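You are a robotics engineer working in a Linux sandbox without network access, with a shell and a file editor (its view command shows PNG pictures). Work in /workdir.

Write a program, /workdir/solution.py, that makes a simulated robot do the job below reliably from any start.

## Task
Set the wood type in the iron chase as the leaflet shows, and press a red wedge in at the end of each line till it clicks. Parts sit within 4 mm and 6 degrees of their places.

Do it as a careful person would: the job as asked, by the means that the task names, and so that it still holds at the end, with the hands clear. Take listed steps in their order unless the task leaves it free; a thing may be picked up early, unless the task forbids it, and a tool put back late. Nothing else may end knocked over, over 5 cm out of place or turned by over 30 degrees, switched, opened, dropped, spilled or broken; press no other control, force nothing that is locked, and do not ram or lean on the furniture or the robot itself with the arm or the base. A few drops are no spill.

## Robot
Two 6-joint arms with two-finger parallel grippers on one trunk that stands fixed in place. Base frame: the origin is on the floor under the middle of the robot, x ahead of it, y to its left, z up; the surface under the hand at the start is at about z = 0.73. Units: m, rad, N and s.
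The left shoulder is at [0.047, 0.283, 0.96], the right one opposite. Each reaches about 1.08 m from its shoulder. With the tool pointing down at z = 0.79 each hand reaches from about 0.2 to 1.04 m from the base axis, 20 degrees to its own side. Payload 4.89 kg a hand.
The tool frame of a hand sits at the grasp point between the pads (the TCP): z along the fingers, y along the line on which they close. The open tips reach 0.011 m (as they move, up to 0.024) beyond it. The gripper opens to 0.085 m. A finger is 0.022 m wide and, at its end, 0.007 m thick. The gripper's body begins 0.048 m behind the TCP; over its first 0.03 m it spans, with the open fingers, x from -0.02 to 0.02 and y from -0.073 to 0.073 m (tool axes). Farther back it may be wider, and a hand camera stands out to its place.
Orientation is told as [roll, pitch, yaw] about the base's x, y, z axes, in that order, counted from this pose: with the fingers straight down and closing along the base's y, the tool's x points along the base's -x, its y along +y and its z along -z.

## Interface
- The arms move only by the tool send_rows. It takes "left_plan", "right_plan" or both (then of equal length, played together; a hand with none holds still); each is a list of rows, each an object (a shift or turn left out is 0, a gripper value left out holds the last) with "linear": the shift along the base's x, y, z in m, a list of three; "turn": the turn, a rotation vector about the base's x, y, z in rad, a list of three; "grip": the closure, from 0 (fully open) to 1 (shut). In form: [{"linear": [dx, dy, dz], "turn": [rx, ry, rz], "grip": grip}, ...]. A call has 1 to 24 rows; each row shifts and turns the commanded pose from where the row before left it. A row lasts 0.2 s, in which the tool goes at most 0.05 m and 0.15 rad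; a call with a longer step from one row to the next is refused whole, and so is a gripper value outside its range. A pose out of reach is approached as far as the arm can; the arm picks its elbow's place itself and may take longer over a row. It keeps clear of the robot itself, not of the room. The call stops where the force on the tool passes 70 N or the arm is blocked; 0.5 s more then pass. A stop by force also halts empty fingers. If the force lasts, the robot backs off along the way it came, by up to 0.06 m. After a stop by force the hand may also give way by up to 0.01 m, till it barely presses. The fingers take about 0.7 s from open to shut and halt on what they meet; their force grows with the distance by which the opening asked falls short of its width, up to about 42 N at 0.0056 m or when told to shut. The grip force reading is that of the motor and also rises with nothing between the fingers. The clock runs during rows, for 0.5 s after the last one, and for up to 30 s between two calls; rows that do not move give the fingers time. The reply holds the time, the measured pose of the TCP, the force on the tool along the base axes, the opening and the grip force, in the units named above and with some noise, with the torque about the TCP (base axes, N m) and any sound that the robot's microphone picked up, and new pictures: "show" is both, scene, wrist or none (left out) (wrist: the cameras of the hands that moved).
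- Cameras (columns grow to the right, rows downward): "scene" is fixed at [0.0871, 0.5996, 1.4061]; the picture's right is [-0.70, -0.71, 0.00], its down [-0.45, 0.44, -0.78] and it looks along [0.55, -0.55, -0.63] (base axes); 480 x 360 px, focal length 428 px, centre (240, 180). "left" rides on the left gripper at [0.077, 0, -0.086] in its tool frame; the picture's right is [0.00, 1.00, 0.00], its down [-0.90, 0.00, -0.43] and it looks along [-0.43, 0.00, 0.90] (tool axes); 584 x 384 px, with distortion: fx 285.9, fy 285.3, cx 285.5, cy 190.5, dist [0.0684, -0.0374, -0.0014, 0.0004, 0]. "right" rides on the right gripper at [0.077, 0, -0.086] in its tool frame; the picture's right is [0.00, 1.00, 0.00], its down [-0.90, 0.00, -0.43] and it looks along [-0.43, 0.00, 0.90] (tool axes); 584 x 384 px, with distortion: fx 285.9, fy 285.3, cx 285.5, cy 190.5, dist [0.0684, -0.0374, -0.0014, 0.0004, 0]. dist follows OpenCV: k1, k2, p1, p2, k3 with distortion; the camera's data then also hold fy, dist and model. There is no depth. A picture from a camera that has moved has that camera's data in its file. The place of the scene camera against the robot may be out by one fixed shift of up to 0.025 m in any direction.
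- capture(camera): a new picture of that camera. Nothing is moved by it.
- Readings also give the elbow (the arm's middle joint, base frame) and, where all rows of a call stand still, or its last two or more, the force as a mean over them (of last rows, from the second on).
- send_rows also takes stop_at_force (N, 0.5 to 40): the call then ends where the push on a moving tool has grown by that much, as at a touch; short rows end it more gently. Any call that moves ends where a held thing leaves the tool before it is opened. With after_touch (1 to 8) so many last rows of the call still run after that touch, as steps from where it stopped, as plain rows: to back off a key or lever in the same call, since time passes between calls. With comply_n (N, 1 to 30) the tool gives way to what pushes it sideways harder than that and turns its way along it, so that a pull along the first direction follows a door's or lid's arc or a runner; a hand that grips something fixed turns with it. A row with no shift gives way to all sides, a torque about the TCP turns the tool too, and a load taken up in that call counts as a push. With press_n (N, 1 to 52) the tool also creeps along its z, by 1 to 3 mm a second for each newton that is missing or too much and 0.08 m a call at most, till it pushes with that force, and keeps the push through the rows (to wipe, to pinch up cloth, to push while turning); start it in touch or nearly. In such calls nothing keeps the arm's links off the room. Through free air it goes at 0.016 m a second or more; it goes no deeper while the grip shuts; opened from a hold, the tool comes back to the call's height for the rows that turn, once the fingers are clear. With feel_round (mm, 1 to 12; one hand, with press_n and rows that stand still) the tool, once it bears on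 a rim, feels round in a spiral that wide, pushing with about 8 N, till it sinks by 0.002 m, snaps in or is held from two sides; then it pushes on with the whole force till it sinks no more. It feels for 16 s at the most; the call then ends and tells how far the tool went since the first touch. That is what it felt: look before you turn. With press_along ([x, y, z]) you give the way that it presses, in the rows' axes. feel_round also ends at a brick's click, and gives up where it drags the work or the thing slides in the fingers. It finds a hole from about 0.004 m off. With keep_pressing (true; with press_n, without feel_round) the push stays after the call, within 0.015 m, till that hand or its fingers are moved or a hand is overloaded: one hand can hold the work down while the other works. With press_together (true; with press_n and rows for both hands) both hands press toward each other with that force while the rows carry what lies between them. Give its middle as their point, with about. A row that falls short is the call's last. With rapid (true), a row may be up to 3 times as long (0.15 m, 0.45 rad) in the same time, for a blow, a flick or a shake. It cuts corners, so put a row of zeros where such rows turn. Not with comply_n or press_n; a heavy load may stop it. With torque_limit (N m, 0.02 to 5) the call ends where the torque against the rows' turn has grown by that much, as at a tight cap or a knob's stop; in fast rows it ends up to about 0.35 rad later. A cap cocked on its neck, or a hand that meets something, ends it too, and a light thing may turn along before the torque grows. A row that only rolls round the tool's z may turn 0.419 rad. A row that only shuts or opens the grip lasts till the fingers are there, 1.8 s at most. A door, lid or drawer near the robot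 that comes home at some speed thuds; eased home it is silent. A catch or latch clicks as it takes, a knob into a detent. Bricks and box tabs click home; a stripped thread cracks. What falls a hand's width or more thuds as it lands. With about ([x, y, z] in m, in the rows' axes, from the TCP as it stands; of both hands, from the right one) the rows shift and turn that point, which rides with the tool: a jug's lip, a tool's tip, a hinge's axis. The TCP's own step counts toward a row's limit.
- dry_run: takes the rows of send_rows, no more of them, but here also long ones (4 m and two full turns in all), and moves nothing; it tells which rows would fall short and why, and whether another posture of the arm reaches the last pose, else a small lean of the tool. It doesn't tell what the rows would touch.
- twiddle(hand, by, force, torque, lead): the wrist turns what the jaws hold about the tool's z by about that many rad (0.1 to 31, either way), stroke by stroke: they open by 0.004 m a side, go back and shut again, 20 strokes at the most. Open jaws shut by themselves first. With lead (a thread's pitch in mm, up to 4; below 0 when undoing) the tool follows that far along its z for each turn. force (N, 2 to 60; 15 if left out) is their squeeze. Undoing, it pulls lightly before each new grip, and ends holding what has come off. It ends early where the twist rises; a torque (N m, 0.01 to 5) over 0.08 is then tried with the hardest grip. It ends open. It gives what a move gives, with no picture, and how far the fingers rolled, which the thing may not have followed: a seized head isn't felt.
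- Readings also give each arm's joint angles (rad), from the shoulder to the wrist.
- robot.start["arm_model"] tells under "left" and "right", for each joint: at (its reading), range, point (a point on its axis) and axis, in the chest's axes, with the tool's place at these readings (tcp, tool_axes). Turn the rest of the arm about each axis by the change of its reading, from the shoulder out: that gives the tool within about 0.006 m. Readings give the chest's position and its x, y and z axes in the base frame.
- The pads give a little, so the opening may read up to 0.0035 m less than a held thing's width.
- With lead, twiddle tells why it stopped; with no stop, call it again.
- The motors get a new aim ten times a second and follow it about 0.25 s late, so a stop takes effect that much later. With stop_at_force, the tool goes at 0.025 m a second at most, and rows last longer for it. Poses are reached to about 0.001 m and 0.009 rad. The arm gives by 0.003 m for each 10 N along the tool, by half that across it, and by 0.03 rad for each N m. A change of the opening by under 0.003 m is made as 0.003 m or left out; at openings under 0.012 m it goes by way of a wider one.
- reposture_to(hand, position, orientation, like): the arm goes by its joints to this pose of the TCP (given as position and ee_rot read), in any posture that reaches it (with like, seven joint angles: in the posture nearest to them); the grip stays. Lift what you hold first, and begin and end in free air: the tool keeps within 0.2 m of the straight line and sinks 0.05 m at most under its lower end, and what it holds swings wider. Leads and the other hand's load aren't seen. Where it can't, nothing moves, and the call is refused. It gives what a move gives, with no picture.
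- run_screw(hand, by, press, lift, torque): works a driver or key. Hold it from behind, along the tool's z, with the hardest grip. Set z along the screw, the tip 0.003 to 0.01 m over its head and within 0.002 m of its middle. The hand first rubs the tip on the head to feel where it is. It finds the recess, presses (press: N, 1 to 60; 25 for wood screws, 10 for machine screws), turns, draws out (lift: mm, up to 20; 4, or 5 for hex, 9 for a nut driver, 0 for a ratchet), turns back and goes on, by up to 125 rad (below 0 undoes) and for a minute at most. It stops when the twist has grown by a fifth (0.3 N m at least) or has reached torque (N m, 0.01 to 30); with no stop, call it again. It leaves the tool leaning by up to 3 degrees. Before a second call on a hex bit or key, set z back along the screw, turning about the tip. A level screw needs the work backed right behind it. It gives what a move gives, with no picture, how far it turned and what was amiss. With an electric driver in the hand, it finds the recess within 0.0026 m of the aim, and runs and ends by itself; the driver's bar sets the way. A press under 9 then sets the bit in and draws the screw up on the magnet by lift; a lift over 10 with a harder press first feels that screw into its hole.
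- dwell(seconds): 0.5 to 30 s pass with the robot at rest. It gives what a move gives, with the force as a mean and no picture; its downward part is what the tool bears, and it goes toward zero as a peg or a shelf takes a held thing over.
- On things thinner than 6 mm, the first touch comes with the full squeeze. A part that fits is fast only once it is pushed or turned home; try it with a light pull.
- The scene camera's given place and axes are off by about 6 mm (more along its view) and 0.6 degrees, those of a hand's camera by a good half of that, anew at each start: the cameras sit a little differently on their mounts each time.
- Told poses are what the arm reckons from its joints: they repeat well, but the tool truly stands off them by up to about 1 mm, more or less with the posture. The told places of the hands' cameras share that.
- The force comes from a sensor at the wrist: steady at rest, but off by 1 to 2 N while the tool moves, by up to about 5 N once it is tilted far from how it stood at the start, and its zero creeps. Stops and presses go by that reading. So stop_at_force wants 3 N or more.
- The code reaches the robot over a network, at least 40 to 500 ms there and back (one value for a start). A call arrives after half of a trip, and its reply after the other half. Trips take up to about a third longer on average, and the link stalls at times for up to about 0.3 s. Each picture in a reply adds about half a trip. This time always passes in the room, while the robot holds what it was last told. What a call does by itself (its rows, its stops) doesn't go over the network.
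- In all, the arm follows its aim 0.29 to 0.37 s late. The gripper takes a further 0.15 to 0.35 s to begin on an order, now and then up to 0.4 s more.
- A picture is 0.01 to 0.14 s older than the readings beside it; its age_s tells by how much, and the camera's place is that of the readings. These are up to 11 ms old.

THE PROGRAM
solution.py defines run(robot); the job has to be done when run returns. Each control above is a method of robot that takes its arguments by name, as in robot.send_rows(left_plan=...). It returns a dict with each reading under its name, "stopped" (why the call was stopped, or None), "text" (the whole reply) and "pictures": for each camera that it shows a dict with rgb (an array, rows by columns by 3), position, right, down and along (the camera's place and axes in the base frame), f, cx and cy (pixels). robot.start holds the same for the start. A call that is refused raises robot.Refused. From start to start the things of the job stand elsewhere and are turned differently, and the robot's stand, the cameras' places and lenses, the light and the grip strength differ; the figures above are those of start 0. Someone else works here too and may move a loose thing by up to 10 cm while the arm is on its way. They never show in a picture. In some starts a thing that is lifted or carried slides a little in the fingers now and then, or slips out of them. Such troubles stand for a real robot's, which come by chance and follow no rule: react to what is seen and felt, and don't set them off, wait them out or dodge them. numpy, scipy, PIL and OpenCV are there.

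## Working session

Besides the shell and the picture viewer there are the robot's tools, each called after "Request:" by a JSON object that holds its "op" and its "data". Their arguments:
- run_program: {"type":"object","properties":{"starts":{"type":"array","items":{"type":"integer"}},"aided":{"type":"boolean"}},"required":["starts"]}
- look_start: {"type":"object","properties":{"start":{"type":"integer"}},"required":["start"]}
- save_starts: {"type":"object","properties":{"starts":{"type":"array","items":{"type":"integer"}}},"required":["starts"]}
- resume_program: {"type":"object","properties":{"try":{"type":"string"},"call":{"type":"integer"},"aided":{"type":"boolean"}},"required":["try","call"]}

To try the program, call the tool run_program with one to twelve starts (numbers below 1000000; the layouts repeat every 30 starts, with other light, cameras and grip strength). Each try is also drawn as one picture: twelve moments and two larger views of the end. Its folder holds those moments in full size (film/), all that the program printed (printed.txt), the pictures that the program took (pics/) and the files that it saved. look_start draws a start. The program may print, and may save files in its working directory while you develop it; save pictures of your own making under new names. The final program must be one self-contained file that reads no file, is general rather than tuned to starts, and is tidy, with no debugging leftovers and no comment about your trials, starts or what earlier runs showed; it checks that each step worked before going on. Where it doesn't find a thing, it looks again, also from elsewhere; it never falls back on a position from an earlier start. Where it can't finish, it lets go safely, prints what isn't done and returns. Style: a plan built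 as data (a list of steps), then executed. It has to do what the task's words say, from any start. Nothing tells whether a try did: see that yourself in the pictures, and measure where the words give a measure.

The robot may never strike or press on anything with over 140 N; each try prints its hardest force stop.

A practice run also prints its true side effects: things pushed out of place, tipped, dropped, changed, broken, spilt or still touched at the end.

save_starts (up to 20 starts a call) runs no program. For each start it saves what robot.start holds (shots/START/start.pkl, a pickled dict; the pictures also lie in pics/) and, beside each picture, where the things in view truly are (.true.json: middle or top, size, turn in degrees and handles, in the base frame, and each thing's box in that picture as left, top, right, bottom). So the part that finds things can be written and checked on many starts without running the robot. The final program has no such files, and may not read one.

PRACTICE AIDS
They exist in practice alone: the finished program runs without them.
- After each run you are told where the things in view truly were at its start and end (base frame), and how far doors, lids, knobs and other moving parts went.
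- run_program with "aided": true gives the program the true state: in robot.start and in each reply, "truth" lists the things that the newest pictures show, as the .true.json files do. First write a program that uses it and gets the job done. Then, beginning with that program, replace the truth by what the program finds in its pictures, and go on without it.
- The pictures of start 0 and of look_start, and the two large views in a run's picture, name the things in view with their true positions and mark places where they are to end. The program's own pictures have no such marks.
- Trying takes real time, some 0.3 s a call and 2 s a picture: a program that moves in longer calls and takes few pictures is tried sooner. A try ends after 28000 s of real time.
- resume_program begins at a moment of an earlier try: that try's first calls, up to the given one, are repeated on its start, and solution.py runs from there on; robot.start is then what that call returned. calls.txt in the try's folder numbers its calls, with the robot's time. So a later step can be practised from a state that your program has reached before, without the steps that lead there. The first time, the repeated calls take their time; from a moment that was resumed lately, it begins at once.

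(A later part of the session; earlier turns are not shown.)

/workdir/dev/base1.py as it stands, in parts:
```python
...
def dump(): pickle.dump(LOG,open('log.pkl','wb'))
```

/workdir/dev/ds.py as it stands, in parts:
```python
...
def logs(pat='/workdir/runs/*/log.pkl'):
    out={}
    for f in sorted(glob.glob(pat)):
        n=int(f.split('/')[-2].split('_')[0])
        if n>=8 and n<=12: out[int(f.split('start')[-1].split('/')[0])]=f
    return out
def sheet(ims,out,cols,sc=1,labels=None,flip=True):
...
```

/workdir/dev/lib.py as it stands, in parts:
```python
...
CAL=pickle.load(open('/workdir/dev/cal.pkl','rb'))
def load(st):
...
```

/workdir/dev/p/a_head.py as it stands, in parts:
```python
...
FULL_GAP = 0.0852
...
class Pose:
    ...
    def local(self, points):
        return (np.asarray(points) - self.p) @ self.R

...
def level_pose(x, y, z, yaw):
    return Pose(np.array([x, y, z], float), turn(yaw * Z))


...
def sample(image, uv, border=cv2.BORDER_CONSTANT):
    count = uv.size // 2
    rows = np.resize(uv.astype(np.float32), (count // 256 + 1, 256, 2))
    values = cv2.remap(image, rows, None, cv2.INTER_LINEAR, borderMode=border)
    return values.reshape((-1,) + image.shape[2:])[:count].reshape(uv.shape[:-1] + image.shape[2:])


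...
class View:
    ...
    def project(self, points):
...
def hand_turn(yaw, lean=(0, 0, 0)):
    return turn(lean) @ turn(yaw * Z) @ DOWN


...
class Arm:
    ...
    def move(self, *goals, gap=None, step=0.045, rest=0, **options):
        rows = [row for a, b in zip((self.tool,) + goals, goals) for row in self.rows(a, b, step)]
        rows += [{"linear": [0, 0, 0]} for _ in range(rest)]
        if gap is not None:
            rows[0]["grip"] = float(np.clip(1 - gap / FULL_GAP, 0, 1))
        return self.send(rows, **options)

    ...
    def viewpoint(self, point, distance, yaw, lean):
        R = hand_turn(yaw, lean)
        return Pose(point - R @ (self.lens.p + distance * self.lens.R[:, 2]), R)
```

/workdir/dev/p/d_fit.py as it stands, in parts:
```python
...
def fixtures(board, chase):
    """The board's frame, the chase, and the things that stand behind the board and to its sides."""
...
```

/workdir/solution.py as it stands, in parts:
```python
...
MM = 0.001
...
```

```bash
cd /workdir; cat dev/p/d_fit.py; cat dev/lib.py; cat dev/ds.py; cat dev/t_cal.py; cat dev/t_fit.py; cat dev/x_collect.py
```

```text
@dataclass(eq=False)
class Box:
    """Something solid, with the colours (wood, ink, red) that it may show."""
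    pose: Pose
    half: np.ndarray
    shows: tuple = (1, 1, 1)

    def cut(self, eye, rays, margin):
        """Where rays enter and leave the box."""
        eye, rays = self.pose.local(eye), rays @ self.pose.R + 1e-9
        low, high = (-self.half - margin - eye) / rays, (self.half + margin - eye) / rays
        return np.minimum(low, high).max(-1), np.maximum(low, high).min(-1)

    def distance(self, points):
        out = np.abs(self.pose.local(points)) - self.half
        return np.linalg.norm(np.maximum(out, 0), axis=-1) + np.minimum(out.max(-1), 0)

    @property
    def heights(self):
        return self.pose.p[2] + np.abs(self.pose.R[2]) @ self.half * np.array([-1, 1])


def box_in(frame, low, high, shows):
    low, high = np.array(low), np.array(high)
    return Box(frame @ Pose((low + high) / 2), np.abs(high - low) / 2, shows)


class Part(Box):
    def __init__(self, shape, pose):
        super().__init__(pose, shape.half, (0, 0, 1) if shape.name == WEDGE else (1, 1, 0))
        self.shape = shape

    @property
    def tilt(self):
        return np.arccos(np.clip(self.pose.R[2, 2], -1, 1))


class Patch:
    """One picture's colours round a point, on a square of rays, with what other things hide or explain."""
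    PITCH, SIZE = 0.75 * MM, 54

    def __init__(self, view, centre, boxes, part=None):
        self.eye = view.camera.p
        ahead = unit(centre - self.eye)
        side = unit(np.cross(ahead, view.camera.R[:, 1]))
        self.centre, self.axes = centre, np.array([side, np.cross(ahead, side)])
        steps = np.arange(-self.SIZE, self.SIZE + 1) * self.PITCH
        points = centre + np.dstack(np.meshgrid(steps, steps)) @ self.axes
        self.rays = unit(points - self.eye)
        distance = np.linalg.norm(centre - self.eye)
        self.pixel = distance / view.focal[0]
        uv = view.project(points)
        self.seen, self.weight = sample(view.colours, uv), sample(view.free, uv)
        self.plain = np.ones_like(self.seen)
        depth = part.cut(self.eye, self.rays, 0)[0] if part else distance - 12 * MM
        foot = part.heights[0] if part else centre[2] - 8 * MM
        for box in boxes:
            enter, leave = box.cut(self.eye, ahead, 60 * MM)
            if box is not part and enter < leave:
                enter, leave = box.cut(self.eye, self.rays, 0.4 * MM + 0.5 * self.pixel)
                hit = (enter < leave) & (leave > 0)
                self.plain[hit] *= 1 - np.array(box.shows)
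                if box.heights[1] > foot + 2.5 * MM:
                    self.weight[hit & (enter < depth - 2 * MM)] = 0
        self.visible = self.weight[30:-30, 30:-30].mean()
        self.weight *= min(1.0, 0.2 / distance) ** 2

    def smoothed(self, stride):
        """Weight, colours and background, blurred to suit every stride-th ray, and the width of that blur."""
        def blur(image):
            return cv2.GaussianBlur(image, (0, 0), 0.55 * stride)
        weight = blur(self.weight)
        seen = blur(self.seen * self.weight[..., None]) / (weight[..., None] + 1e-6)
        return weight, seen, blur(self.plain), np.hypot(1.8 * stride * self.PITCH, 1.5 * self.pixel)

    def near(self, part, stride, margin):
        """The rays that pass near a part, with their weights, colours and background."""
        weight, seen, plain, blur = self.smoothed(stride)
        rays, weight, seen, plain = (a[::stride, ::stride] for a in (self.rays, weight, seen, self.plain))
        enter, leave = part.cut(self.eye, rays, margin)
        use = (enter < leave) & (weight > 0.01)
        return self.eye, rays[use], weight[use] * (stride * self.PITCH / MM) ** 2, seen[use], plain[use], blur


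def paint(shape, places, turns, eye, rays, blur):
    return shape.paint(np.einsum("hi,hij->hj", eye - places, turns)[:, None], rays @ turns, blur)


def mismatch(shape, poses, pixels):
    """Weighted differences between the shape at each pose and the pictures, and how much of them it covers."""
    places, turns = np.array([pose.p for pose in poses]), np.array([pose.R for pose in poses])
    errors, area = [], 0
    for eye, rays, weight, seen, plain, blur in pixels:
        painted = paint(shape, places, turns, eye, rays, blur)
        cover = painted.sum(-1, keepdims=True)
        errors.append(((painted - seen * (plain + cover * (1 - plain))) * np.sqrt(weight)[:, None]).reshape(len(poses), -1))
        area += cover[0, :, 0] @ weight
    return np.concatenate(errors, 1), area


FREE = np.array([20 * MM] * 3 + [0.5] * 3)
LEVEL = np.array([20 * MM, 20 * MM, 1e-6, 1e-6, 1e-6, 0.5])


def fit_part(part, patches, spread, strides):
    """The part, moved to where it best matches the patches, with its gain over nothing there and its misfit."""
    pose, change = part.pose, np.zeros(6)
    steps = np.diag([0.2 * MM] * 3 + [0.012] * 3)[spread > 1e-5]
    free = np.flatnonzero(spread > 1e-5)
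    for stride in strides:
        pixels = [patch.near(Part(part.shape, pose), stride, (1.5 + stride) * MM) for patch in patches]
        for _ in range(2):
            errors, _ = mismatch(part.shape, [pose] + [pose.moved(s[:3], s[3:]) for s in steps], pixels)
            slope = (errors[1:] - errors[0]) / steps.sum(1)[:, None]
            prior = 2 / spread[free] ** 2
            step = -np.linalg.solve(slope @ slope.T + np.diag(prior), slope @ errors[0] + prior * change[free])
            change[free] += 1.3 * step / max(1, np.abs(step / steps.sum(1)).max() / 12)
            pose = part.pose.moved(change[:3], change[3:])
    return rate(Part(part.shape, pose), patches, strides[-1])


def rate(part, patches, stride=1):
    """Notes on the part how much of the patches it explains (gain), and how badly for its size (misfit)."""
    pixels = [patch.near(part, stride, 2 * MM) for patch in patches]
    errors, part.area = mismatch(part.shape, [part.pose], pixels)
    cost = (errors ** 2).sum()
    part.gain = sum(((seen * plain) ** 2).sum(1) @ weight for _, _, weight, seen, plain, _ in pixels) - cost
    part.misfit = cost / (part.area + 1) if part.area > 50 else np.inf
    return part


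def turns_with(ups, count):
    """Turns that bring each of these directions of a part upright, at count headings."""
    raised = Rotation.concatenate([Rotation.align_vectors([Z], [up])[0] for up in ups]).as_matrix()
    return np.concatenate([turn(2 * np.pi * k / count * Z) @ raised for k in range(count)])


def sphere(count):
    z = 1 - 2 * (np.arange(count) + 0.5) / count
    angle = np.arange(count) * np.pi * (3 - np.sqrt(5))
    return np.c_[np.sqrt(1 - z * z) * np.cos(angle), np.sqrt(1 - z * z) * np.sin(angle), z]


UPRIGHT = turns_with([Z], 30)
ANY_WAY = turns_with(np.r_[np.eye(3), -np.eye(3), sphere(70)], 18)


def guesses(shapes, turns, patches, count):
    """The parts, among all these shapes and turns near the patches' centre, that explain most."""
    centre, stride = patches[0].centre, 3
    shifts = np.array(list(itertools.product(*[np.arange(-12, 13, 3)] * 2, np.arange(-12, 13, 3)))) * MM
    inner = np.arange(Patch.SIZE - 36, Patch.SIZE + 37, stride)
    u, v = np.meshgrid(inner, inner)
    spots = np.c_[u.ravel(), v.ravel()][np.hypot(u - Patch.SIZE, v - Patch.SIZE).ravel() < 37]
    gains = np.zeros((len(shapes), len(turns), len(shifts)), np.float32)
    for patch in patches:
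        weight, seen, plain, blur = patch.smoothed(stride)
        favour = weight[..., None] * (((seen * plain) ** 2 - seen ** 2).sum(-1, keepdims=True) - 0.85 + 2 * seen)
        favour = sample(favour.astype(np.float32), spots + (shifts @ patch.axes.T / Patch.PITCH)[:, None])
        rays = patch.rays[spots[:, 1], spots[:, 0]]
        for gain, shape in zip(gains, shapes):
            for first in range(0, len(turns), 150):
                some = turns[first:first + 150]
                painted = paint(shape, centre[None].repeat(len(some), 0), some, patch.eye, rays, blur)
                gain[first:first + 150] += painted.reshape(len(some), -1) @ favour.reshape(len(shifts), -1).T
    found = []
    for index in np.argsort(-gains.max(2), axis=None)[:40 * count]:
        kind, k = divmod(index, len(turns))
        twins = [turns[k], turns[k] * (-1, -1, 1)][:1 + shapes[kind].symmetric]
        if not any(other.shape is shapes[kind] and np.sum(other.pose.R * R) > 2.85 for other in found for R in twins):
            found.append(Part(shapes[kind], Pose(centre + shifts[gains[kind, k].argmax()], turns[k])))
            if len(found) == count:
                break
    return found


def fixtures(board, chase):
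    """The board's frame, the chase, and the things that stand behind the board and to its sides."""
    (x, y), (cx, cy, cz) = MAT / 2, CHASE / 2 * (1, 1, 2)
    boxes = [box_in(board, (-x - FRAME, side * y, -BOARD_HEIGHT), (x + FRAME, side * (y + FRAME), 0), (1, 0, 0)) for side in (1, -1)]
    boxes += [box_in(board, (side * x, -y, -BOARD_HEIGHT), (side * (x + FRAME), y, 0), (1, 0, 0)) for side in (1, -1)]
    boxes.append(box_in(board, (x + FRAME + 25 * MM, -0.6, -BOARD_HEIGHT), (0.6, 0.6, 0.25), (1, 1, 1)))
    boxes.append(box_in(chase, (-cx, -cy, 0), (cx, cy, cz - POCKET_DEPTH), (0, 1, 0)))
    walls = [cx] + [(1 - line) * POCKET_PITCH + side * POCKET_WIDTH / 2 for line in range(3) for side in (1, -1)] + [-cx]
    boxes += [box_in(chase, (a, -cy, 0), (b, cy, cz), (b == -cx, 1, 0)) for a, b in zip(walls[::2], walls[1::2])]
    boxes += [box_in(chase, (a, side * length / 2, 0), (b, side * cy, cz), (0, 1, 0))
              for a, b, length in zip(walls[1::2], walls[2::2], POCKET_LENGTHS) for side in (1, -1)]
    return boxes
import sys,pickle,time,glob
sys.path.insert(0,'/workdir/dev')
from ds import *
for f in sorted(glob.glob('/workdir/dev/p/*.py')): exec(compile(open(f).read(),f,'exec'))
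np.set_printoptions(precision=2,suppress=True,linewidth=220)
CAL=pickle.load(open('/workdir/dev/cal.pkl','rb'))
def load(st):
    D=pickle.load(open(logs()[st],'rb')); x=CAL[st]; vs=[]
    for e in D['log']:
        v=View(e['pic'],x[:6] if e['side']=='left' else x[6:12],Pose(e['p'],e['R']),e['gap']); v.side=e['side']; v.tag=e['tag']; v.truth=e['truth'] or []; vs.append(v)
    for side in ('left','right'):
        w=pad_colour([v for v in vs if v.side==side and v.tag in('survey','overview')])
        for v in vs:
            if v.side==side: v.balance(w)
    return vs,level_pose(x[12],x[13],x[18],x[14]),level_pose(x[15],x[16],x[18],x[17])
import pickle,glob,numpy as np,cv2
def logs(pat='/workdir/runs/*/log.pkl'):
    out={}
    for f in sorted(glob.glob(pat)):
        n=int(f.split('/')[-2].split('_')[0])
        if n>=8 and n<=12: out[int(f.split('start')[-1].split('/')[0])]=f
    return out
def sheet(ims,out,cols,sc=1,labels=None,flip=True):
    o=[]
    for k,im in enumerate(ims):
        im=np.clip(im,0,255).astype(np.uint8)
        if im.ndim==2: im=np.dstack([im]*3)
        if flip: im=im[::-1,::-1]
        im=cv2.resize(np.ascontiguousarray(im[...,::-1]),None,fx=sc,fy=sc,interpolation=cv2.INTER_CUBIC if sc>=1 else cv2.INTER_AREA)
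        if labels: cv2.putText(im,str(labels[k]),(3,14),0,0.5,(0,255,255),1)
        o.append(im)
    h=max(i.shape[0] for i in o); w=max(i.shape[1] for i in o)
    o=[cv2.copyMakeBorder(i,0,h-i.shape[0],0,w-i.shape[1],0) for i in o]
    while len(o)%cols: o.append(o[0]*0)
    cv2.imwrite(out,np.vstack([np.hstack(o[i:i+cols]) for i in range(0,len(o),cols)]))
import sys,pickle,time
sys.path.insert(0,'/workdir/dev')
from ds import *
for f in ('a_head','b_edges'): exec(open(f'/workdir/dev/p/{f}.py').read())
np.set_printoptions(precision=2,suppress=True,linewidth=220)
def mk(e):
    v=View(e['pic'],None,Pose(e['p'],e['R']),e['gap']); v.side=e['side']; v.tag=e['tag']; return v
out={}
for st,f in logs().items():
    D=pickle.load(open(f,'rb'))
    vs=[mk(e) for e in D['log']]
    sv=[v for v in vs if v.tag in ('survey','overview')]
    m={s:rough_mount([v for v in sv if v.side==s][:6]) for s in ('left','right')}
    bp=np.round((D['board'][0][:2]-(0.734,0.125))/0.05)*0.05+(0.734,0.125)
    outl={v:chase_outline(v.camera.p-(bp[0]+.01,bp[1],0.742)) for v in sv}
    pads={v:[v.tool(e) for e in pad_edges(v.gap)] for v in sv}
    R_=chase_rims(); M_=strew(rectangle(*MAT,0),0.006)
    def model(x):
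        b=level_pose(x[12],x[13],x[18],x[14]); c=level_pose(x[15],x[16],x[18],x[17])
        rims=c(R_); mat=b(M_)
        items=[]
        for v in sv:
            v.remount(x[:6] if v.side=='left' else x[6:12])
            items+=[(v,pads[v][0],BLUE,True,False,2),(v,pads[v][1],BLUE,False,False,2),(v,mat,GREEN,True,True,.3),(v,c(outl[v]),-GREEN,True,True,.3),(v,rims,GREY,False,True,.3)]
        return items
    x0=np.r_[m['left'],m['right'],bp,0,bp[0]+.01,bp[1],0,BOARD_TOP]
    x,miss,w=fit_edges(model,x0,np.array(([.01]*3+[.01]*3)*2+[.05]*6+[float(sys.argv[1])]),(8,5,3,2,2))
    print(st,x[:12]*1000,(x-x0)[12:]*1000,'inl %.2f'%(((np.abs(miss)<0.6)*w).sum()/w.sum()))
    out[st]=x
pickle.dump(out,open('/workdir/dev/cal.pkl','wb'))
from lib import *
def heat_points(board):
    xs=np.arange(-0.28,0.165,0.003); ys=np.arange(-0.48,0.48,0.003)
    return board(np.stack(np.broadcast_arrays(xs[:,None],ys[None,:],0.010),-1))
def patches_at(vs,centre,boxes,part=None,n=4):
    c=[v for v in vs if sample(v.free,v.project(centre[None]+np.array([(0,0,0),(.01,0,0),(-.01,0,0),(0,.01,0),(0,-.01,0)]))).mean()>0.3]
    c.sort(key=lambda v:np.linalg.norm(v.camera.p-centre))
    P=[Patch(v,centre,boxes,part) for v in c[:n+2]]
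    P.sort(key=lambda p:-p.visible*p.weight.max())
    return P[:n]
def show(part,P):
    out=[]
    for p in P[:3]:
        pt=paint(part.shape,part.pose.p[None],part.pose.R[None],p.eye,p.rays.reshape(-1,3),0.001)[0].reshape(p.seen.shape)
        M=np.array([[255,220,0],[80,120,255],[255,0,0]])
        im=(p.seen@M)*(0.3+0.7*(p.weight>0))[...,None]*(0.6+0.4*p.plain.min(-1,keepdims=True))
        im=cv2.resize(im.astype(np.float32),None,fx=1.5,fy=1.5); pt=cv2.resize(pt,None,fx=1.5,fy=1.5)
        lab=np.where(pt.sum(-1)>0.5,pt.argmax(-1)+1,0).astype(np.uint8)
        im[cv2.morphologyEx(lab,cv2.MORPH_GRADIENT,np.ones((2,2)))>0]=255
        out.append(im)
    while len(out)<3: out.append(out[0]*0)
    return np.hstack(out)
if __name__=='__main__':
  ims=[];lab=[]
  for st in map(int,sys.argv[1:]):
    vs,b,c=load(st); fx=fixtures(b,c); sv=[v for v in vs if v.tag in('survey','overview')]
    for t in sv[0].truth:
        if 'press' in t['name']: continue
        t0=time.time()
        name=WEDGE if 'wedge' in t['name'] else t['name'][7].upper()
        ctr=np.array(t['centre'])+(0.004,-0.003,0); ctr[2]=0.75
        P=patches_at(sv if t['tilt']<3 else vs[2:],ctr,fx)
        shapes=list(SHAPES.values()) if t['tilt']<3 else [SHAPES[n] for n in {name,'S','C','I'}]
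        G=guesses(shapes,UPRIGHT if t['tilt']<3 else ANY_WAY,P[:3],5 if t['tilt']<3 else 16); t1=time.time()
        F=sorted([fit_part(g,P,FREE,(3,2)) for g in G],key=lambda p:-p.gain)
        P=patches_at(sv if t['tilt']<3 else vs[2:],F[0].pose.p,fx,F[0])
        F=sorted([fit_part(g,P,FREE,(2,1)) for g in F[:3]],key=lambda p:-p.gain); f=F[0]
        print(st,name,f.shape.name,'OK ' if f.shape.name==name else 'BAD',(f.pose.p-t['centre'])*1000,'yaw %.1f tilt %.1f/%d'%(np.degrees(wrap((f.pose.yaw-np.radians(t['yaw']))*(1+f.shape.symmetric)))/(1+f.shape.symmetric),np.degrees(f.tilt),t['tilt']),[(p.shape.name,round(p.gain/f.area,2),round(p.misfit,3)) for p in F].__repr__().replace('np.float64','').replace('np.float32',''),len(P),'%.1f %.1f'%(t1-t0,time.time()-t1))
        ims.append(show(f,P)); lab.append(f'{st} {name}')
  sheet(ims,'/workdir/tmp/a.png',4,1,lab)

import pickle
LOG=[]
def record(arm,tag):
    r=arm.reply
    LOG.append(dict(tag=tag,side=arm.side,pic=r['pictures'][arm.side],p=arm.tool.p,R=arm.tool.R,gap=arm.gap,truth=r.get('truth'),aim=arm.tool.p,t=r['time_s']))
def look(arm,point,distance,yaw,tag,gap=None,lean0=np.zeros(3),via=False):
    out=unit((point-arm.base)*(1,1,0))
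    for extra in np.radians(np.arange(0,50,5)):
        pose=arm.viewpoint(point,distance,yaw,lean0+extra*np.cross(out,Z))
        if arm.reaches(pose): break
    else:
        print('unreachable',tag); return
    if pose.p[2]<0.80: pose=pose.moved((0,0,0.80-pose.p[2]))
    goals=[pose]
    if via:
        h=max(0.86,pose.p[2],arm.tool.p[2])
        goals=[Pose(arm.tool.p*(1,1,0)+h*Z,arm.tool.R),Pose(pose.p*(1,1,0)+h*Z,pose.R),pose]
    ok=arm.move(*goals,gap=gap,rest=3,show=True)
    if not ok or np.linalg.norm(arm.tool.p-pose.p)>0.002: print(tag,arm.side,ok,np.round(np.degrees(extra)),np.round((arm.tool.p-pose.p)*1000,1),arm.gap,[l[:100] for l in arm.reply['text'].split('\n') if 'reach' in l or 'stop' in l])
    record(arm,tag)
def run(robot):
    arms=[Arm(robot,s) for s in ('left','right')]
    for a in arms: record(a,'start')
    vs=[a.view() for a in arms]+[View(robot.start['pictures']['scene'])]
    board,s=find_rectangle(vs,mat_evidence,MAT,BOARD_TOP,np.radians(np.arange(-30,31,2)),(0.7,0),0.42,0.004)
    park=[Pose(np.array([0.45,y,1.02]),DOWN) for y in (0.45,-0.45)]
    arms[1].move(park[1])
    for a,sign,pk in zip(arms,(1,-1),park):
        look(a,board((0,0.1*sign,0)),0.42,0,'overview',gap=FULL_GAP)
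        n0=len(LOG)
        for (x,y),gap in zip([(-0.09,0.35),(0.09,0.35),(0.09,0.17),(-0.09,0.17),(0,0.02)],[0.0852,0.06,0.0852,0.04,0.0852]):
            look(a,board((x,y*sign,0)),0.245,0,'survey',gap=gap)
        things={}
        for e in LOG[n0:]:
            for t in e['truth'] or []: things[tuple(np.round(t['centre'],2))]=t
        things=[t for t in things.values() if (t['centre'][1]-board.p[1])*sign>0]
        for yaw,x in ((np.pi/2,0.0535),(-np.pi/2,-0.0535)):
            pose=Pose(board((0.011+x,0.0,0.055)),hand_turn(yaw))
            if a.reaches(pose):
                a.move(pose.moved((0,0,0.05)),pose,gap=0.038,rest=3,show=True); record(a,'hover')
                a.move(pose.moved((0,0,0.05)))
        odd=[t for t in things if t['tilt']>3]
        rest=[t for t in things if t['tilt']<=3]
        wedges=[t for t in rest if 'wedge' in t['name']]
        for t in odd[:3]+wedges[:1]:
            c=np.array(t['centre'])
            for yaw in (0,1.3,-1.3):
                look(a,c,0.17,yaw,'close',gap=0.07,via=True)
        rest=[t for t in rest if 'wedge' not in t['name']]
        rng=np.random.default_rng(int(board.p[0]*1e4))
        for k in rng.permutation(len(rest))[:2]:
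            t=rest[k]; yaw=(np.radians(t['yaw'])+np.pi/2)%np.pi-np.pi/2
            pose=Pose(np.array(t['centre'])+(0,0,0.06),hand_turn(yaw))
            if a.reaches(pose):
                a.move(Pose(a.tool.p*(1,1,0)+0.86*Z,a.tool.R),Pose(pose.p*(1,1,0)+0.86*Z,pose.R),pose,gap=0.05,rest=3,show=True); record(a,'pre')
        a.move(Pose(a.tool.p*(1,1,0)+0.9*Z,a.tool.R),pk,gap=FULL_GAP)
    pickle.dump(dict(log=LOG,board=(board.p,board.yaw)),open('log.pkl','wb'))
```

```bash
cd /workdir; ls shots | head -50; ls shots/0 shots/0/pics; cat shots/7/pics/000_scene.true.json | head -60; ls runs/009_start10 runs/009_start10/film
```

```text
0
1
10
11
12
13
14
15
16
17
18
19
2
20
21
22
23
24
25
26
27
28
29
3
4
5
6
7
8
9
shots/0:
pics
start.pkl

shots/0/pics:
000_left.json
000_left.png
000_left.true.json
000_right.json
000_right.png
000_right.true.json
000_scene.json
000_scene.png
000_scene.true.json
{"time_s": 0.0, "things": [{"name": "letter c block", "centre": [0.788, 0.041, 0.754], "size": [0.022, 0.038, 0.023], "yaw": -23.0, "tilt": 0, "foot_top_z": [0.742, 0.765], "box": [253, 206, 269, 227]}, {"name": "letter a block", "centre": [0.765, 0.402, 0.754], "size": [0.033, 0.038, 0.023], "yaw": 2.0, "tilt": 0, "foot_top_z": [0.742, 0.765], "box": [144, 122, 164, 141]}, {"name": "letter r block", "centre": [0.929, 0.516, 0.754], "size": [0.026, 0.038, 0.023], "yaw": -93.0, "tilt": 0, "foot_top_z": [0.742, 0.765], "box": [169, 71, 186, 87]}, {"name": "letter d block", "centre": [0.854, 0.38, 0.754], "size": [0.027, 0.038, 0.023], "yaw": -88.0, "tilt": 0, "foot_top_z": [0.742, 0.765], "box": [178, 110, 196, 128]}, {"name": "letter s block", "centre": [0.703, -0.091, 0.754], "size": [0.021, 0.038, 0.023], "yaw": -126.0, "tilt": 0, "foot_top_z": [0.742, 0.765], "box": [266, 274, 287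, 290]}, {"name": "letter c block", "centre": [0.909, 0.002, 0.754], "size": [0.022, 0.038, 0.023], "yaw": 111.0, "tilt": 0, "foot_top_z": [0.742, 0.765], "box": [303, 186, 319, 206]}, {"name": "letter o block", "centre": [0.929, 0.07, 0.754], "size": [0.03, 0.038, 0.023], "yaw": -91.0, "tilt": 0, "foot_top_z": [0.742, 0.765], "box": [285, 163, 306, 184]}, {"name": "letter i block", "centre": [0.681, 0.433, 0.737], "size": [0.014, 0.038, 0.023], "yaw": 38.0, "tilt": 90, "foot_top_z": [0.73, 0.744], "box": [114, 138, 126, 154]}, {"name": "letter n block", "centre": [0.858, -0.138, 0.749], "size": [0.032, 0.038, 0.023], "yaw": 60.0, "tilt": 24, "foot_top_z": [0.729, 0.769], "box": [332, 241, 353, 260]}, {"name": "letter s block", "centre": [0.929, 0.448, 0.754], "size": [0.021, 0.038, 0.023], "yaw": -94.0, "tilt": 0, "foot_top_z": [0.742, 0.765], "box": [185, 84, 201, 99]}, {"name": "letter b block", "centre": [0.84, 0.522, 0.754], "size": [0.024, 0.038, 0.023], "yaw": 47.0, "tilt": 0, "foot_top_z": [0.742, 0.765], "box": [142, 87, 158, 99]}, {"name": "letter o block", "centre": [0.945, 0.4, 0.754], "size": [0.03, 0.038, 0.023], "yaw": 60.0, "tilt": 0, "foot_top_z": [0.742, 0.765], "box": [201, 91, 217, 106]}, {"name": "letter o block", "centre": [0.862, 0.058, 0.754], "size": [0.03, 0.038, 0.023], "yaw": 54.0, "tilt": 0, "foot_top_z": [0.742, 0.765], "box": [269, 184, 289, 201]}, {"name": "letter k block", "centre": [0.854, 0.002, 0.754], "size": [0.028, 0.038, 0.023], "yaw": -92.0, "tilt": 0, "foot_top_z": [0.742, 0.765], "box": [284, 199, 305, 221]}, {"name": "letter s block", "centre": [0.722, 0.049, 0.754], "size": [0.021, 0.038, 0.023], "yaw": 131.0, "tilt": 0, "foot_top_z": [0.742, 0.765], "box": [230, 221, 242, 242]}, {"name": "red wedge", "centre": [0.786, 0.61, 0.74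], "size": [0.018, 0.038, 0.02], "yaw": -64.0, "tilt": 0, "foot_top_z": [0.73, 0.75], "box": [108, 82, 122, 97]}]}runs/009_start10:
calls.txt
film
film.png
log.pkl
pics
printed.txt
solution.py

runs/009_start10/film:
00_0s.png
01_14s.png
02_21s.png
03_36s.png
04_46s.png
05_61s.png
06_68s.png
07_83s.png
08_88s.png
09_104s.png
10_114s.png
11_125s.png
```

View /workdir/start0/pics/000_scene.png

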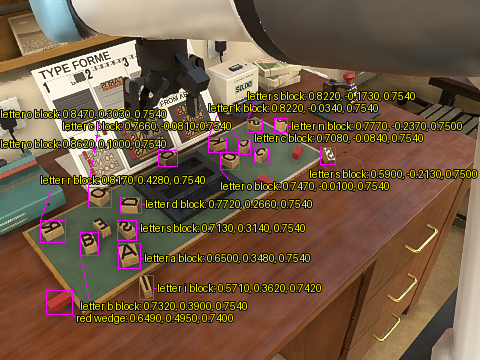

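```bash
cd /workdir; cat > dev/t_odd.py <<'E'
import json,glob,numpy as np
for st in range(30):
    th={}
    for f in glob.glob(f'/workdir/shots/{st}/pics/*.true.json'):
        for t in json.load(open(f))['things']: th[tuple(t['centre'])]=t
    odd=[t for t in th.values() if t['tilt']>3]
    print(st,len(th),'; '.join(f"{t['name'].replace('letter ','').replace(' block','')} {t['centre']} yaw{t['yaw']:.0f} tilt{t['tilt']} z{t['foot_top_z']}" for t in odd))
E
python3 dev/t_odd.py
```

```text
0 16 s [0.59, -0.213, 0.75] yaw-112 tilt29 z[0.729, 0.771]; n [0.777, -0.237, 0.75] yaw-140 tilt23 z[0.729, 0.77]
1 16 a [0.647, 0.498, 0.747] yaw-15 tilt20 z[0.73, 0.765]; n [0.839, -0.233, 0.751] yaw59 tilt31 z[0.729, 0.772]
2 16 i [0.637, 0.292, 0.749] yaw106 tilt27 z[0.729, 0.768]; n [0.679, -0.285, 0.75] yaw142 tilt25 z[0.729, 0.771]
3 16 n [0.621, -0.234, 0.75] yaw-6 tilt35 z[0.729, 0.772]
4 16 a [0.524, 0.551, 0.746] yaw-76 tilt90 z[0.73, 0.763]
5 16 n [0.54, -0.122, 0.751] yaw60 tilt26 z[0.729, 0.772]
6 16 a [0.549, 0.448, 0.746] yaw102 tilt90 z[0.73, 0.763]; n [0.653, -0.288, 0.749] yaw22 tilt22 z[0.729, 0.769]
7 16 i [0.681, 0.433, 0.737] yaw38 tilt90 z[0.73, 0.744]; n [0.858, -0.138, 0.749] yaw60 tilt24 z[0.729, 0.769]
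8 16 
9 16 
10 16 s [0.576, -0.124, 0.74] yaw23 tilt90 z[0.73, 0.751]; s [0.736, -0.236, 0.751] yaw-143 tilt44 z[0.729, 0.772]; red wedge [0.682, 0.492, 0.739] yaw-95 tilt90 z[0.73, 0.748]
11 16 a [0.579, 0.363, 0.748] yaw-102 tilt22 z[0.73, 0.766]; i [0.583, 0.265, 0.748] yaw-74 tilt23 z[0.73, 0.767]
12 16 a [0.533, 0.488, 0.749] yaw-129 tilt19 z[0.73, 0.768]; s [0.723, -0.134, 0.75] yaw176 tilt34 z[0.729, 0.771]
13 16 i [0.524, 0.364, 0.737] yaw-12 tilt90 z[0.73, 0.744]; n [0.791, -0.204, 0.746] yaw-107 tilt90 z[0.73, 0.761]
14 16 n [0.541, 0.09, 0.751] yaw29 tilt31 z[0.729, 0.772]
15 16 c [0.672, 0.034, 0.741] yaw-93 tilt90 z[0.73, 0.752]
16 16 c [0.708, -0.3, 0.741] yaw-38 tilt90 z[0.73, 0.752]; i [0.672, 0.446, 0.737] yaw118 tilt90 z[0.73, 0.744]
17 16 i [0.576, 0.543, 0.748] yaw158 tilt21 z[0.73, 0.766]
18 16 s [0.732, -0.353, 0.74] yaw20 tilt90 z[0.73, 0.751]
19 16 s [0.535, -0.004, 0.748] yaw-86 tilt26 z[0.73, 0.767]
20 16 n [0.834, -0.158, 0.746] yaw-86 tilt90 z[0.73, 0.761]
21 16 i [0.586, 0.376, 0.749] yaw-122 tilt26 z[0.729, 0.768]; n [0.751, -0.148, 0.746] yaw17 tilt90 z[0.73, 0.761]; s [0.809, -0.136, 0.749] yaw179 tilt31 z[0.729, 0.769]
22 16 
23 16 c [0.536, -0.336, 0.749] yaw-2 tilt30 z[0.729, 0.769]
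24 16 s [0.88, 0.341, 0.746] yaw178 tilt54 z[0.731, 0.762]
25 16 
26 16 n [0.801, -0.235, 0.75] yaw-57 tilt26 z[0.729, 0.771]
27 16 c [0.688, 0.095, 0.749] yaw67 tilt26 z[0.729, 0.77]; a [0.681, 0.406, 0.748] yaw-57 tilt18 z[0.73, 0.767]
28 16 a [0.523, 0.382, 0.751] yaw154 tilt28 z[0.729, 0.773]; red wedge [0.607, 0.404, 0.739] yaw-123 tilt90 z[0.73, 0.748]
29 16 
```

```bash
cd /workdir/dev; cat > t_v.py <<'E'
from lib import *
ims=[];lab=[]
for st,nm in ((7,'letter i'),(10,'letter s'),(13,'letter n'),(16,'letter c')):
    vs,b,c=load(st)
    t=[t for t in vs[2].truth if t['name'].startswith(nm) and t['tilt']>80]
    if not t: t=[t for v in vs for t in v.truth if t['name'].startswith(nm) and t['tilt']>80]
    ctr=np.array(t[0]['centre'])
    cl=sorted([v for v in vs if v.tag=='close' and np.linalg.norm(v.project(ctr)-v.centre)<30],key=lambda v:np.linalg.norm(v.camera.p-ctr))[:3]
    for v in cl:
        u,w=np.round(v.project(ctr)).astype(int)
        ims.append(v.rgb[w-45:w+45,u-45:u+45]); lab.append(f'{st}{nm[-1]}')
        M=np.array([[255,220,0],[80,120,255],[255,0,0]])
        ims.append((v.colours@M)[w-45:w+45,u-45:u+45]); lab.append('')
sheet(ims,'/workdir/tmp/a.png',6,2.4,lab)
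E
python3 t_v.py
```

```text
(no output)
```

View /workdir/tmp/a.png

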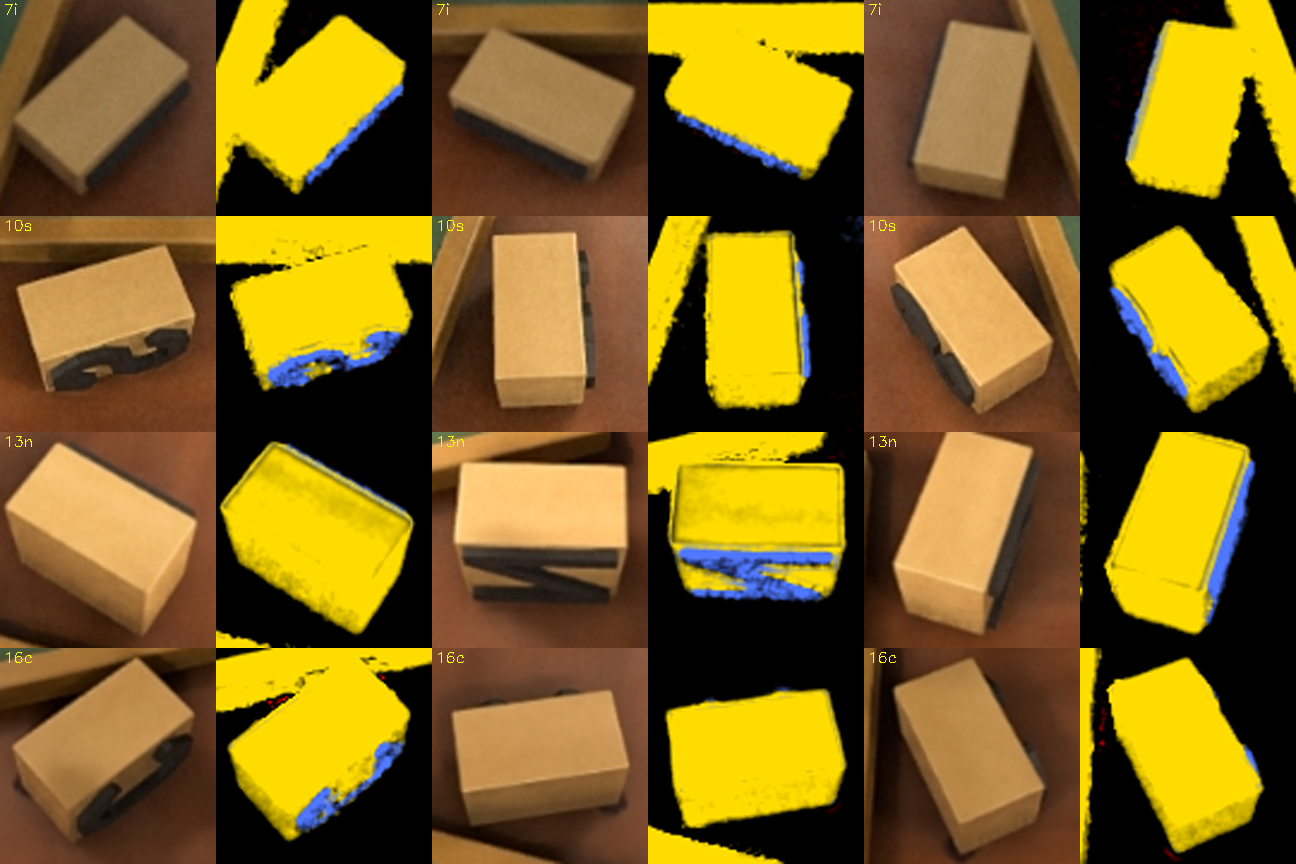

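```bash
cd /workdir/dev; cat > t_ink.py <<'E'
from lib import *
H={k:[] for k in ('inktop','woodtop','side','ring')}
for st in logs():
    vs,b,c=load(st); fx=fixtures(b,c); h={k:[] for k in H}
    for v in vs:
        if v.tag not in('survey','close','pre'): continue
        L=cv2.GaussianBlur(v.rgb@np.float32([.3,.59,.11]),(0,0),0.5)
        Lw=cv2.dilate(cv2.GaussianBlur(L,(0,0),0.8)*(v.colours[...,0]>0.5),np.ones((13,13)))
        r=L/np.maximum(Lw,1)
        for t in v.truth:
            if t['tilt']>1 or 'letter' not in t['name']: continue
            sh=SHAPES[t['name'][7].upper()]; P=level_pose(*t['centre'],np.radians(t['yaw']))
            if np.linalg.norm(P.p-v.camera.p)>0.3 or sample(v.free,v.project(P(sh.vertices))).min()<1: continue
            g=np.stack(np.meshgrid(np.arange(-16,17),np.arange(-18,19)),-1).reshape(-1,2)*MM
            d=sample(sh.glyph,g/(0.2*MM)+120)
            h['inktop']+=list(sample(r,v.project(P(np.c_[g,0*d+0.0113][d<-1.5*MM]))))
            h['woodtop']+=list(sample(r,v.project(P(np.c_[g,0*d+0.0085][(d>4*MM)&(np.abs(g)<sh.half[:2]-2*MM).all(1)].reshape(-1,3)))) ) if ((d>4*MM)&(np.abs(g)<sh.half[:2]-2*MM).all(1)).any() else []
            e=P.local(v.camera.p)
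            for ax in (0,1):
                s=np.sign(e[ax])
                if abs(e[ax])/np.linalg.norm(e)>0.35:
                    q=np.zeros((15,3)); q[:,ax]=s*sh.half[ax]; q[:,1-ax]=np.tile(np.linspace(-.6,.6,5),3)*sh.half[1-ax]; q[:,2]=np.repeat([-4,0,4],5)*MM
                    x=sample(r,v.project(P(q))); h['side']+=list(x[x<2])
    print(st,{k:np.percentile(x,[2,10,50,90,98]).round(2).tolist() for k,x in h.items() if x})
E
python3 t_ink.py
```

```text
0 {'inktop': [0.29, 0.31, 0.38, 0.58, 78.26], 'woodtop': [0.88, 0.92, 0.97, 0.99, 183.5], 'side': [0.52, 0.66, 0.81, 0.9, 0.94]}
7 {'inktop': [0.26, 0.3, 0.37, 0.55, 24.33], 'woodtop': [0.87, 0.91, 0.97, 0.99, 1.0], 'side': [0.59, 0.7, 0.86, 0.94, 0.97]}
1 {'inktop': [0.28, 0.3, 0.37, 0.67, 70.17], 'woodtop': [0.88, 0.92, 0.97, 1.0, 196.0], 'side': [0.49, 0.62, 0.85, 0.92, 0.97]}
10 {'inktop': [0.3, 0.32, 0.39, 0.63, 2.12], 'woodtop': [0.87, 0.92, 0.97, 0.99, 1.0], 'side': [0.54, 0.72, 0.83, 0.92, 0.95]}
12 {'inktop': [0.28, 0.31, 0.37, 0.49, 0.82], 'woodtop': [0.86, 0.91, 0.97, 0.99, 1.0], 'side': [0.54, 0.66, 0.83, 0.91, 0.95]}
13 {'inktop': [0.29, 0.31, 0.37, 0.51, 2.03], 'woodtop': [0.87, 0.92, 0.97, 0.99, 1.0], 'side': [0.55, 0.74, 0.85, 0.93, 0.96]}
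16 {'inktop': [0.28, 0.3, 0.36, 0.56, 8.97], 'woodtop': [0.87, 0.92, 0.97, 0.99, 1.0], 'side': [0.49, 0.66, 0.81, 0.9, 0.95]}
17 {'inktop': [0.29, 0.31, 0.37, 0.55, 1.37], 'woodtop': [0.89, 0.93, 0.97, 0.99, 213.95], 'side': [0.58, 0.69, 0.84, 0.92, 0.96]}
24 {'inktop': [0.28, 0.31, 0.38, 0.8, 115.6], 'woodtop': [0.86, 0.91, 0.97, 0.99, 1.0], 'side': [0.43, 0.59, 0.81, 0.92, 0.95]}
28 {'inktop': [0.29, 0.31, 0.37, 0.68, 41.64], 'woodtop': [0.87, 0.91, 0.96, 0.99, 1.0], 'side': [0.51, 0.67, 0.85, 0.93, 0.97]}
3 {'inktop': [0.26, 0.29, 0.37, 0.63, 33.51], 'woodtop': [0.89, 0.93, 0.97, 0.99, 158.08], 'side': [0.47, 0.59, 0.79, 0.91, 0.95]}
5 {'inktop': [0.28, 0.3, 0.38, 0.55, 3.52], 'woodtop': [0.84, 0.89, 0.97, 0.99, 1.0], 'side': [0.49, 0.71, 0.86, 0.93, 0.97]}
8 {'inktop': [0.27, 0.29, 0.35, 0.48, 50.25], 'woodtop': [0.88, 0.92, 0.97, 1.0, 1.01], 'side': [0.49, 0.65, 0.81, 0.91, 0.95]}
9 {'inktop': [0.28, 0.3, 0.36, 0.51, 0.99], 'woodtop': [0.82, 0.89, 0.96, 0.99, 28.5], 'side': [0.33, 0.67, 0.86, 0.93, 0.96]}
```

```bash
cd /workdir; cat > dev/x_hand.py <<'E'

import pickle
def run(robot):
    L,Rr=[Arm(robot,s) for s in ('left','right')]
    log=[]
    L.move(Pose(np.array([0.55,0.2,0.98]),hand_turn(0)),gap=0.048)
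    Rr.move(Rr.viewpoint(np.array([0.53,0.2,1.12]),0.36,np.pi/2,np.radians([60,0,0])),gap=FULL_GAP)
    for yaw,gap in ((0,0.048),(np.pi/2,0.048),(-np.pi/2,0.0852),(-np.pi/2,0.0)):
        L.move(Pose(np.array([0.55,0.2,0.98]),hand_turn(yaw)),gap=gap,rest=5)
        Rr.move(rest=2,show=True)
        log.append(dict(pic=Rr.reply['pictures']['right'],p=Rr.tool.p,R=Rr.tool.R,gap=Rr.gap,lp=L.tool.p,lR=L.tool.R,lgap=L.gap))
    pickle.dump(log,open('hand.pkl','wb'))
E
cat dev/p/a_head.py dev/x_hand.py > solution.py
```

```text
(no output)
```

Request:
{"op": "run_program", "data": {"starts": [0]}}

```text
start 0: the program ran to its end; ended at 28 s after 11 calls; force stops 0; side effects: none; picture: runs/010_start0/film.png
truly, at the start (base frame, m): letter c block middle [0.708, -0.084, 0.754], turned 21.0 degrees; letter a block middle [0.65, 0.348, 0.754], turned -110.0 degrees; letter r block middle [0.817, 0.428, 0.754], turned 178.0 degrees; letter d block middle [0.772, 0.266, 0.754], turned 132.0 degrees; letter s block middle [0.59, -0.213, 0.75], turned -112.0 degrees; letter c block middle [0.766, -0.081, 0.754], turned -151.0 degrees; letter o block middle [0.862, 0.1, 0.754], turned -176.0 degrees; letter i block middle [0.571, 0.362, 0.742], turned 71.0 degrees; letter n block middle [0.777, -0.237, 0.75], turned -140.0 degrees; letter s block middle [0.713, 0.314, 0.754], turned -90.0 degrees; letter b block middle [0.732, 0.39, 0.754], turned 77.0 degrees; letter o block middle [0.847, 0.303, 0.754], turned 104.0 degrees; letter o block middle [0.747, -0.01, 0.754], turned -76.0 degrees; letter k block middle [0.822, -0.034, 0.754], turned 169.0 degrees; letter s block middle [0.822, -0.173, 0.754], turned 100.0 degrees; red wedge middle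 [0.649, 0.495, 0.74], turned -179.0 degrees
truly, at the end (base frame, m): letter c block middle [0.708, -0.084, 0.754], turned 21.0 degrees; letter a block middle [0.65, 0.348, 0.754], turned -110.0 degrees; letter r block middle [0.817, 0.428, 0.754], turned 178.0 degrees; letter d block middle [0.772, 0.266, 0.754], turned 132.0 degrees; letter s block middle [0.59, -0.213, 0.75], turned -112.0 degrees; letter c block middle [0.766, -0.081, 0.754], turned -151.0 degrees; letter o block middle [0.862, 0.1, 0.754], turned -176.0 degrees; letter i block middle [0.571, 0.362, 0.742], turned 71.0 degrees; letter n block middle [0.777, -0.237, 0.75], turned -140.0 degrees; letter s block middle [0.713, 0.314, 0.754], turned -90.0 degrees; letter b block middle [0.732, 0.39, 0.754], turned 77.0 degrees; letter o block middle [0.847, 0.303, 0.754], turned 104.0 degrees; letter o block middle [0.747, -0.01, 0.754], turned -76.0 degrees; letter k block middle [0.822, -0.034, 0.754], turned 169.0 degrees; letter s block middle [0.822, -0.173, 0.754], turned 100.0 degrees; red wedge middle [0.649, 0.495, 0.74], turned -179.0 degrees
```

```bash
cd /workdir/dev; cat > t_hand.py <<'E'
from lib import *
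log=pickle.load(open('/workdir/runs/010_start0/hand.pkl','rb'))
ims=[]
for k,e in enumerate(log):
    v=View(e['pic'],CAL[0][6:12],Pose(e['p'],e['R']),e['gap']); T=Pose(e['lp'],e['lR'])
    # rectify to the tool's xz plane (k=0) or yz plane
    a=np.arange(-130,131,0.5)*MM; z=np.arange(-330,50,0.5)*MM
    A,Zz=np.meshgrid(a,z)
    P=np.stack([A,0*A,Zz],-1) if k==0 else np.stack([0*A,A,Zz],-1)
    im=sample(v.rgb,v.project(T(P))); im=np.clip(255*(im/255)**0.6,0,255).copy()
    for m in range(-120,121,20): cv2.line(im,((m+130)*2,0),((m+130)*2,759),(0,255,255) if m==0 else (255,255,0),1) if m%40==0 else None
    for m in range(-320,41,40): cv2.line(im,(0,(m+330)*2),(521,(m+330)*2),(0,255,255) if m==0 else (255,255,0),1); cv2.putText(im,str(m),(2,(m+330)*2-3),0,0.5,(255,0,255),1)
    ims.append(im); print(T.local(v.camera.p)*1000)
sheet(ims[:3],'/workdir/tmp/a.png',3,1,flip=False)
E
python3 t_hand.py
```

```text
[  16.99 -360.29 -170.7 ]
[ 359.85   17.89 -169.7 ]
[-360.43  -17.66 -168.75]
[-360.38  -16.03 -171.45]
```

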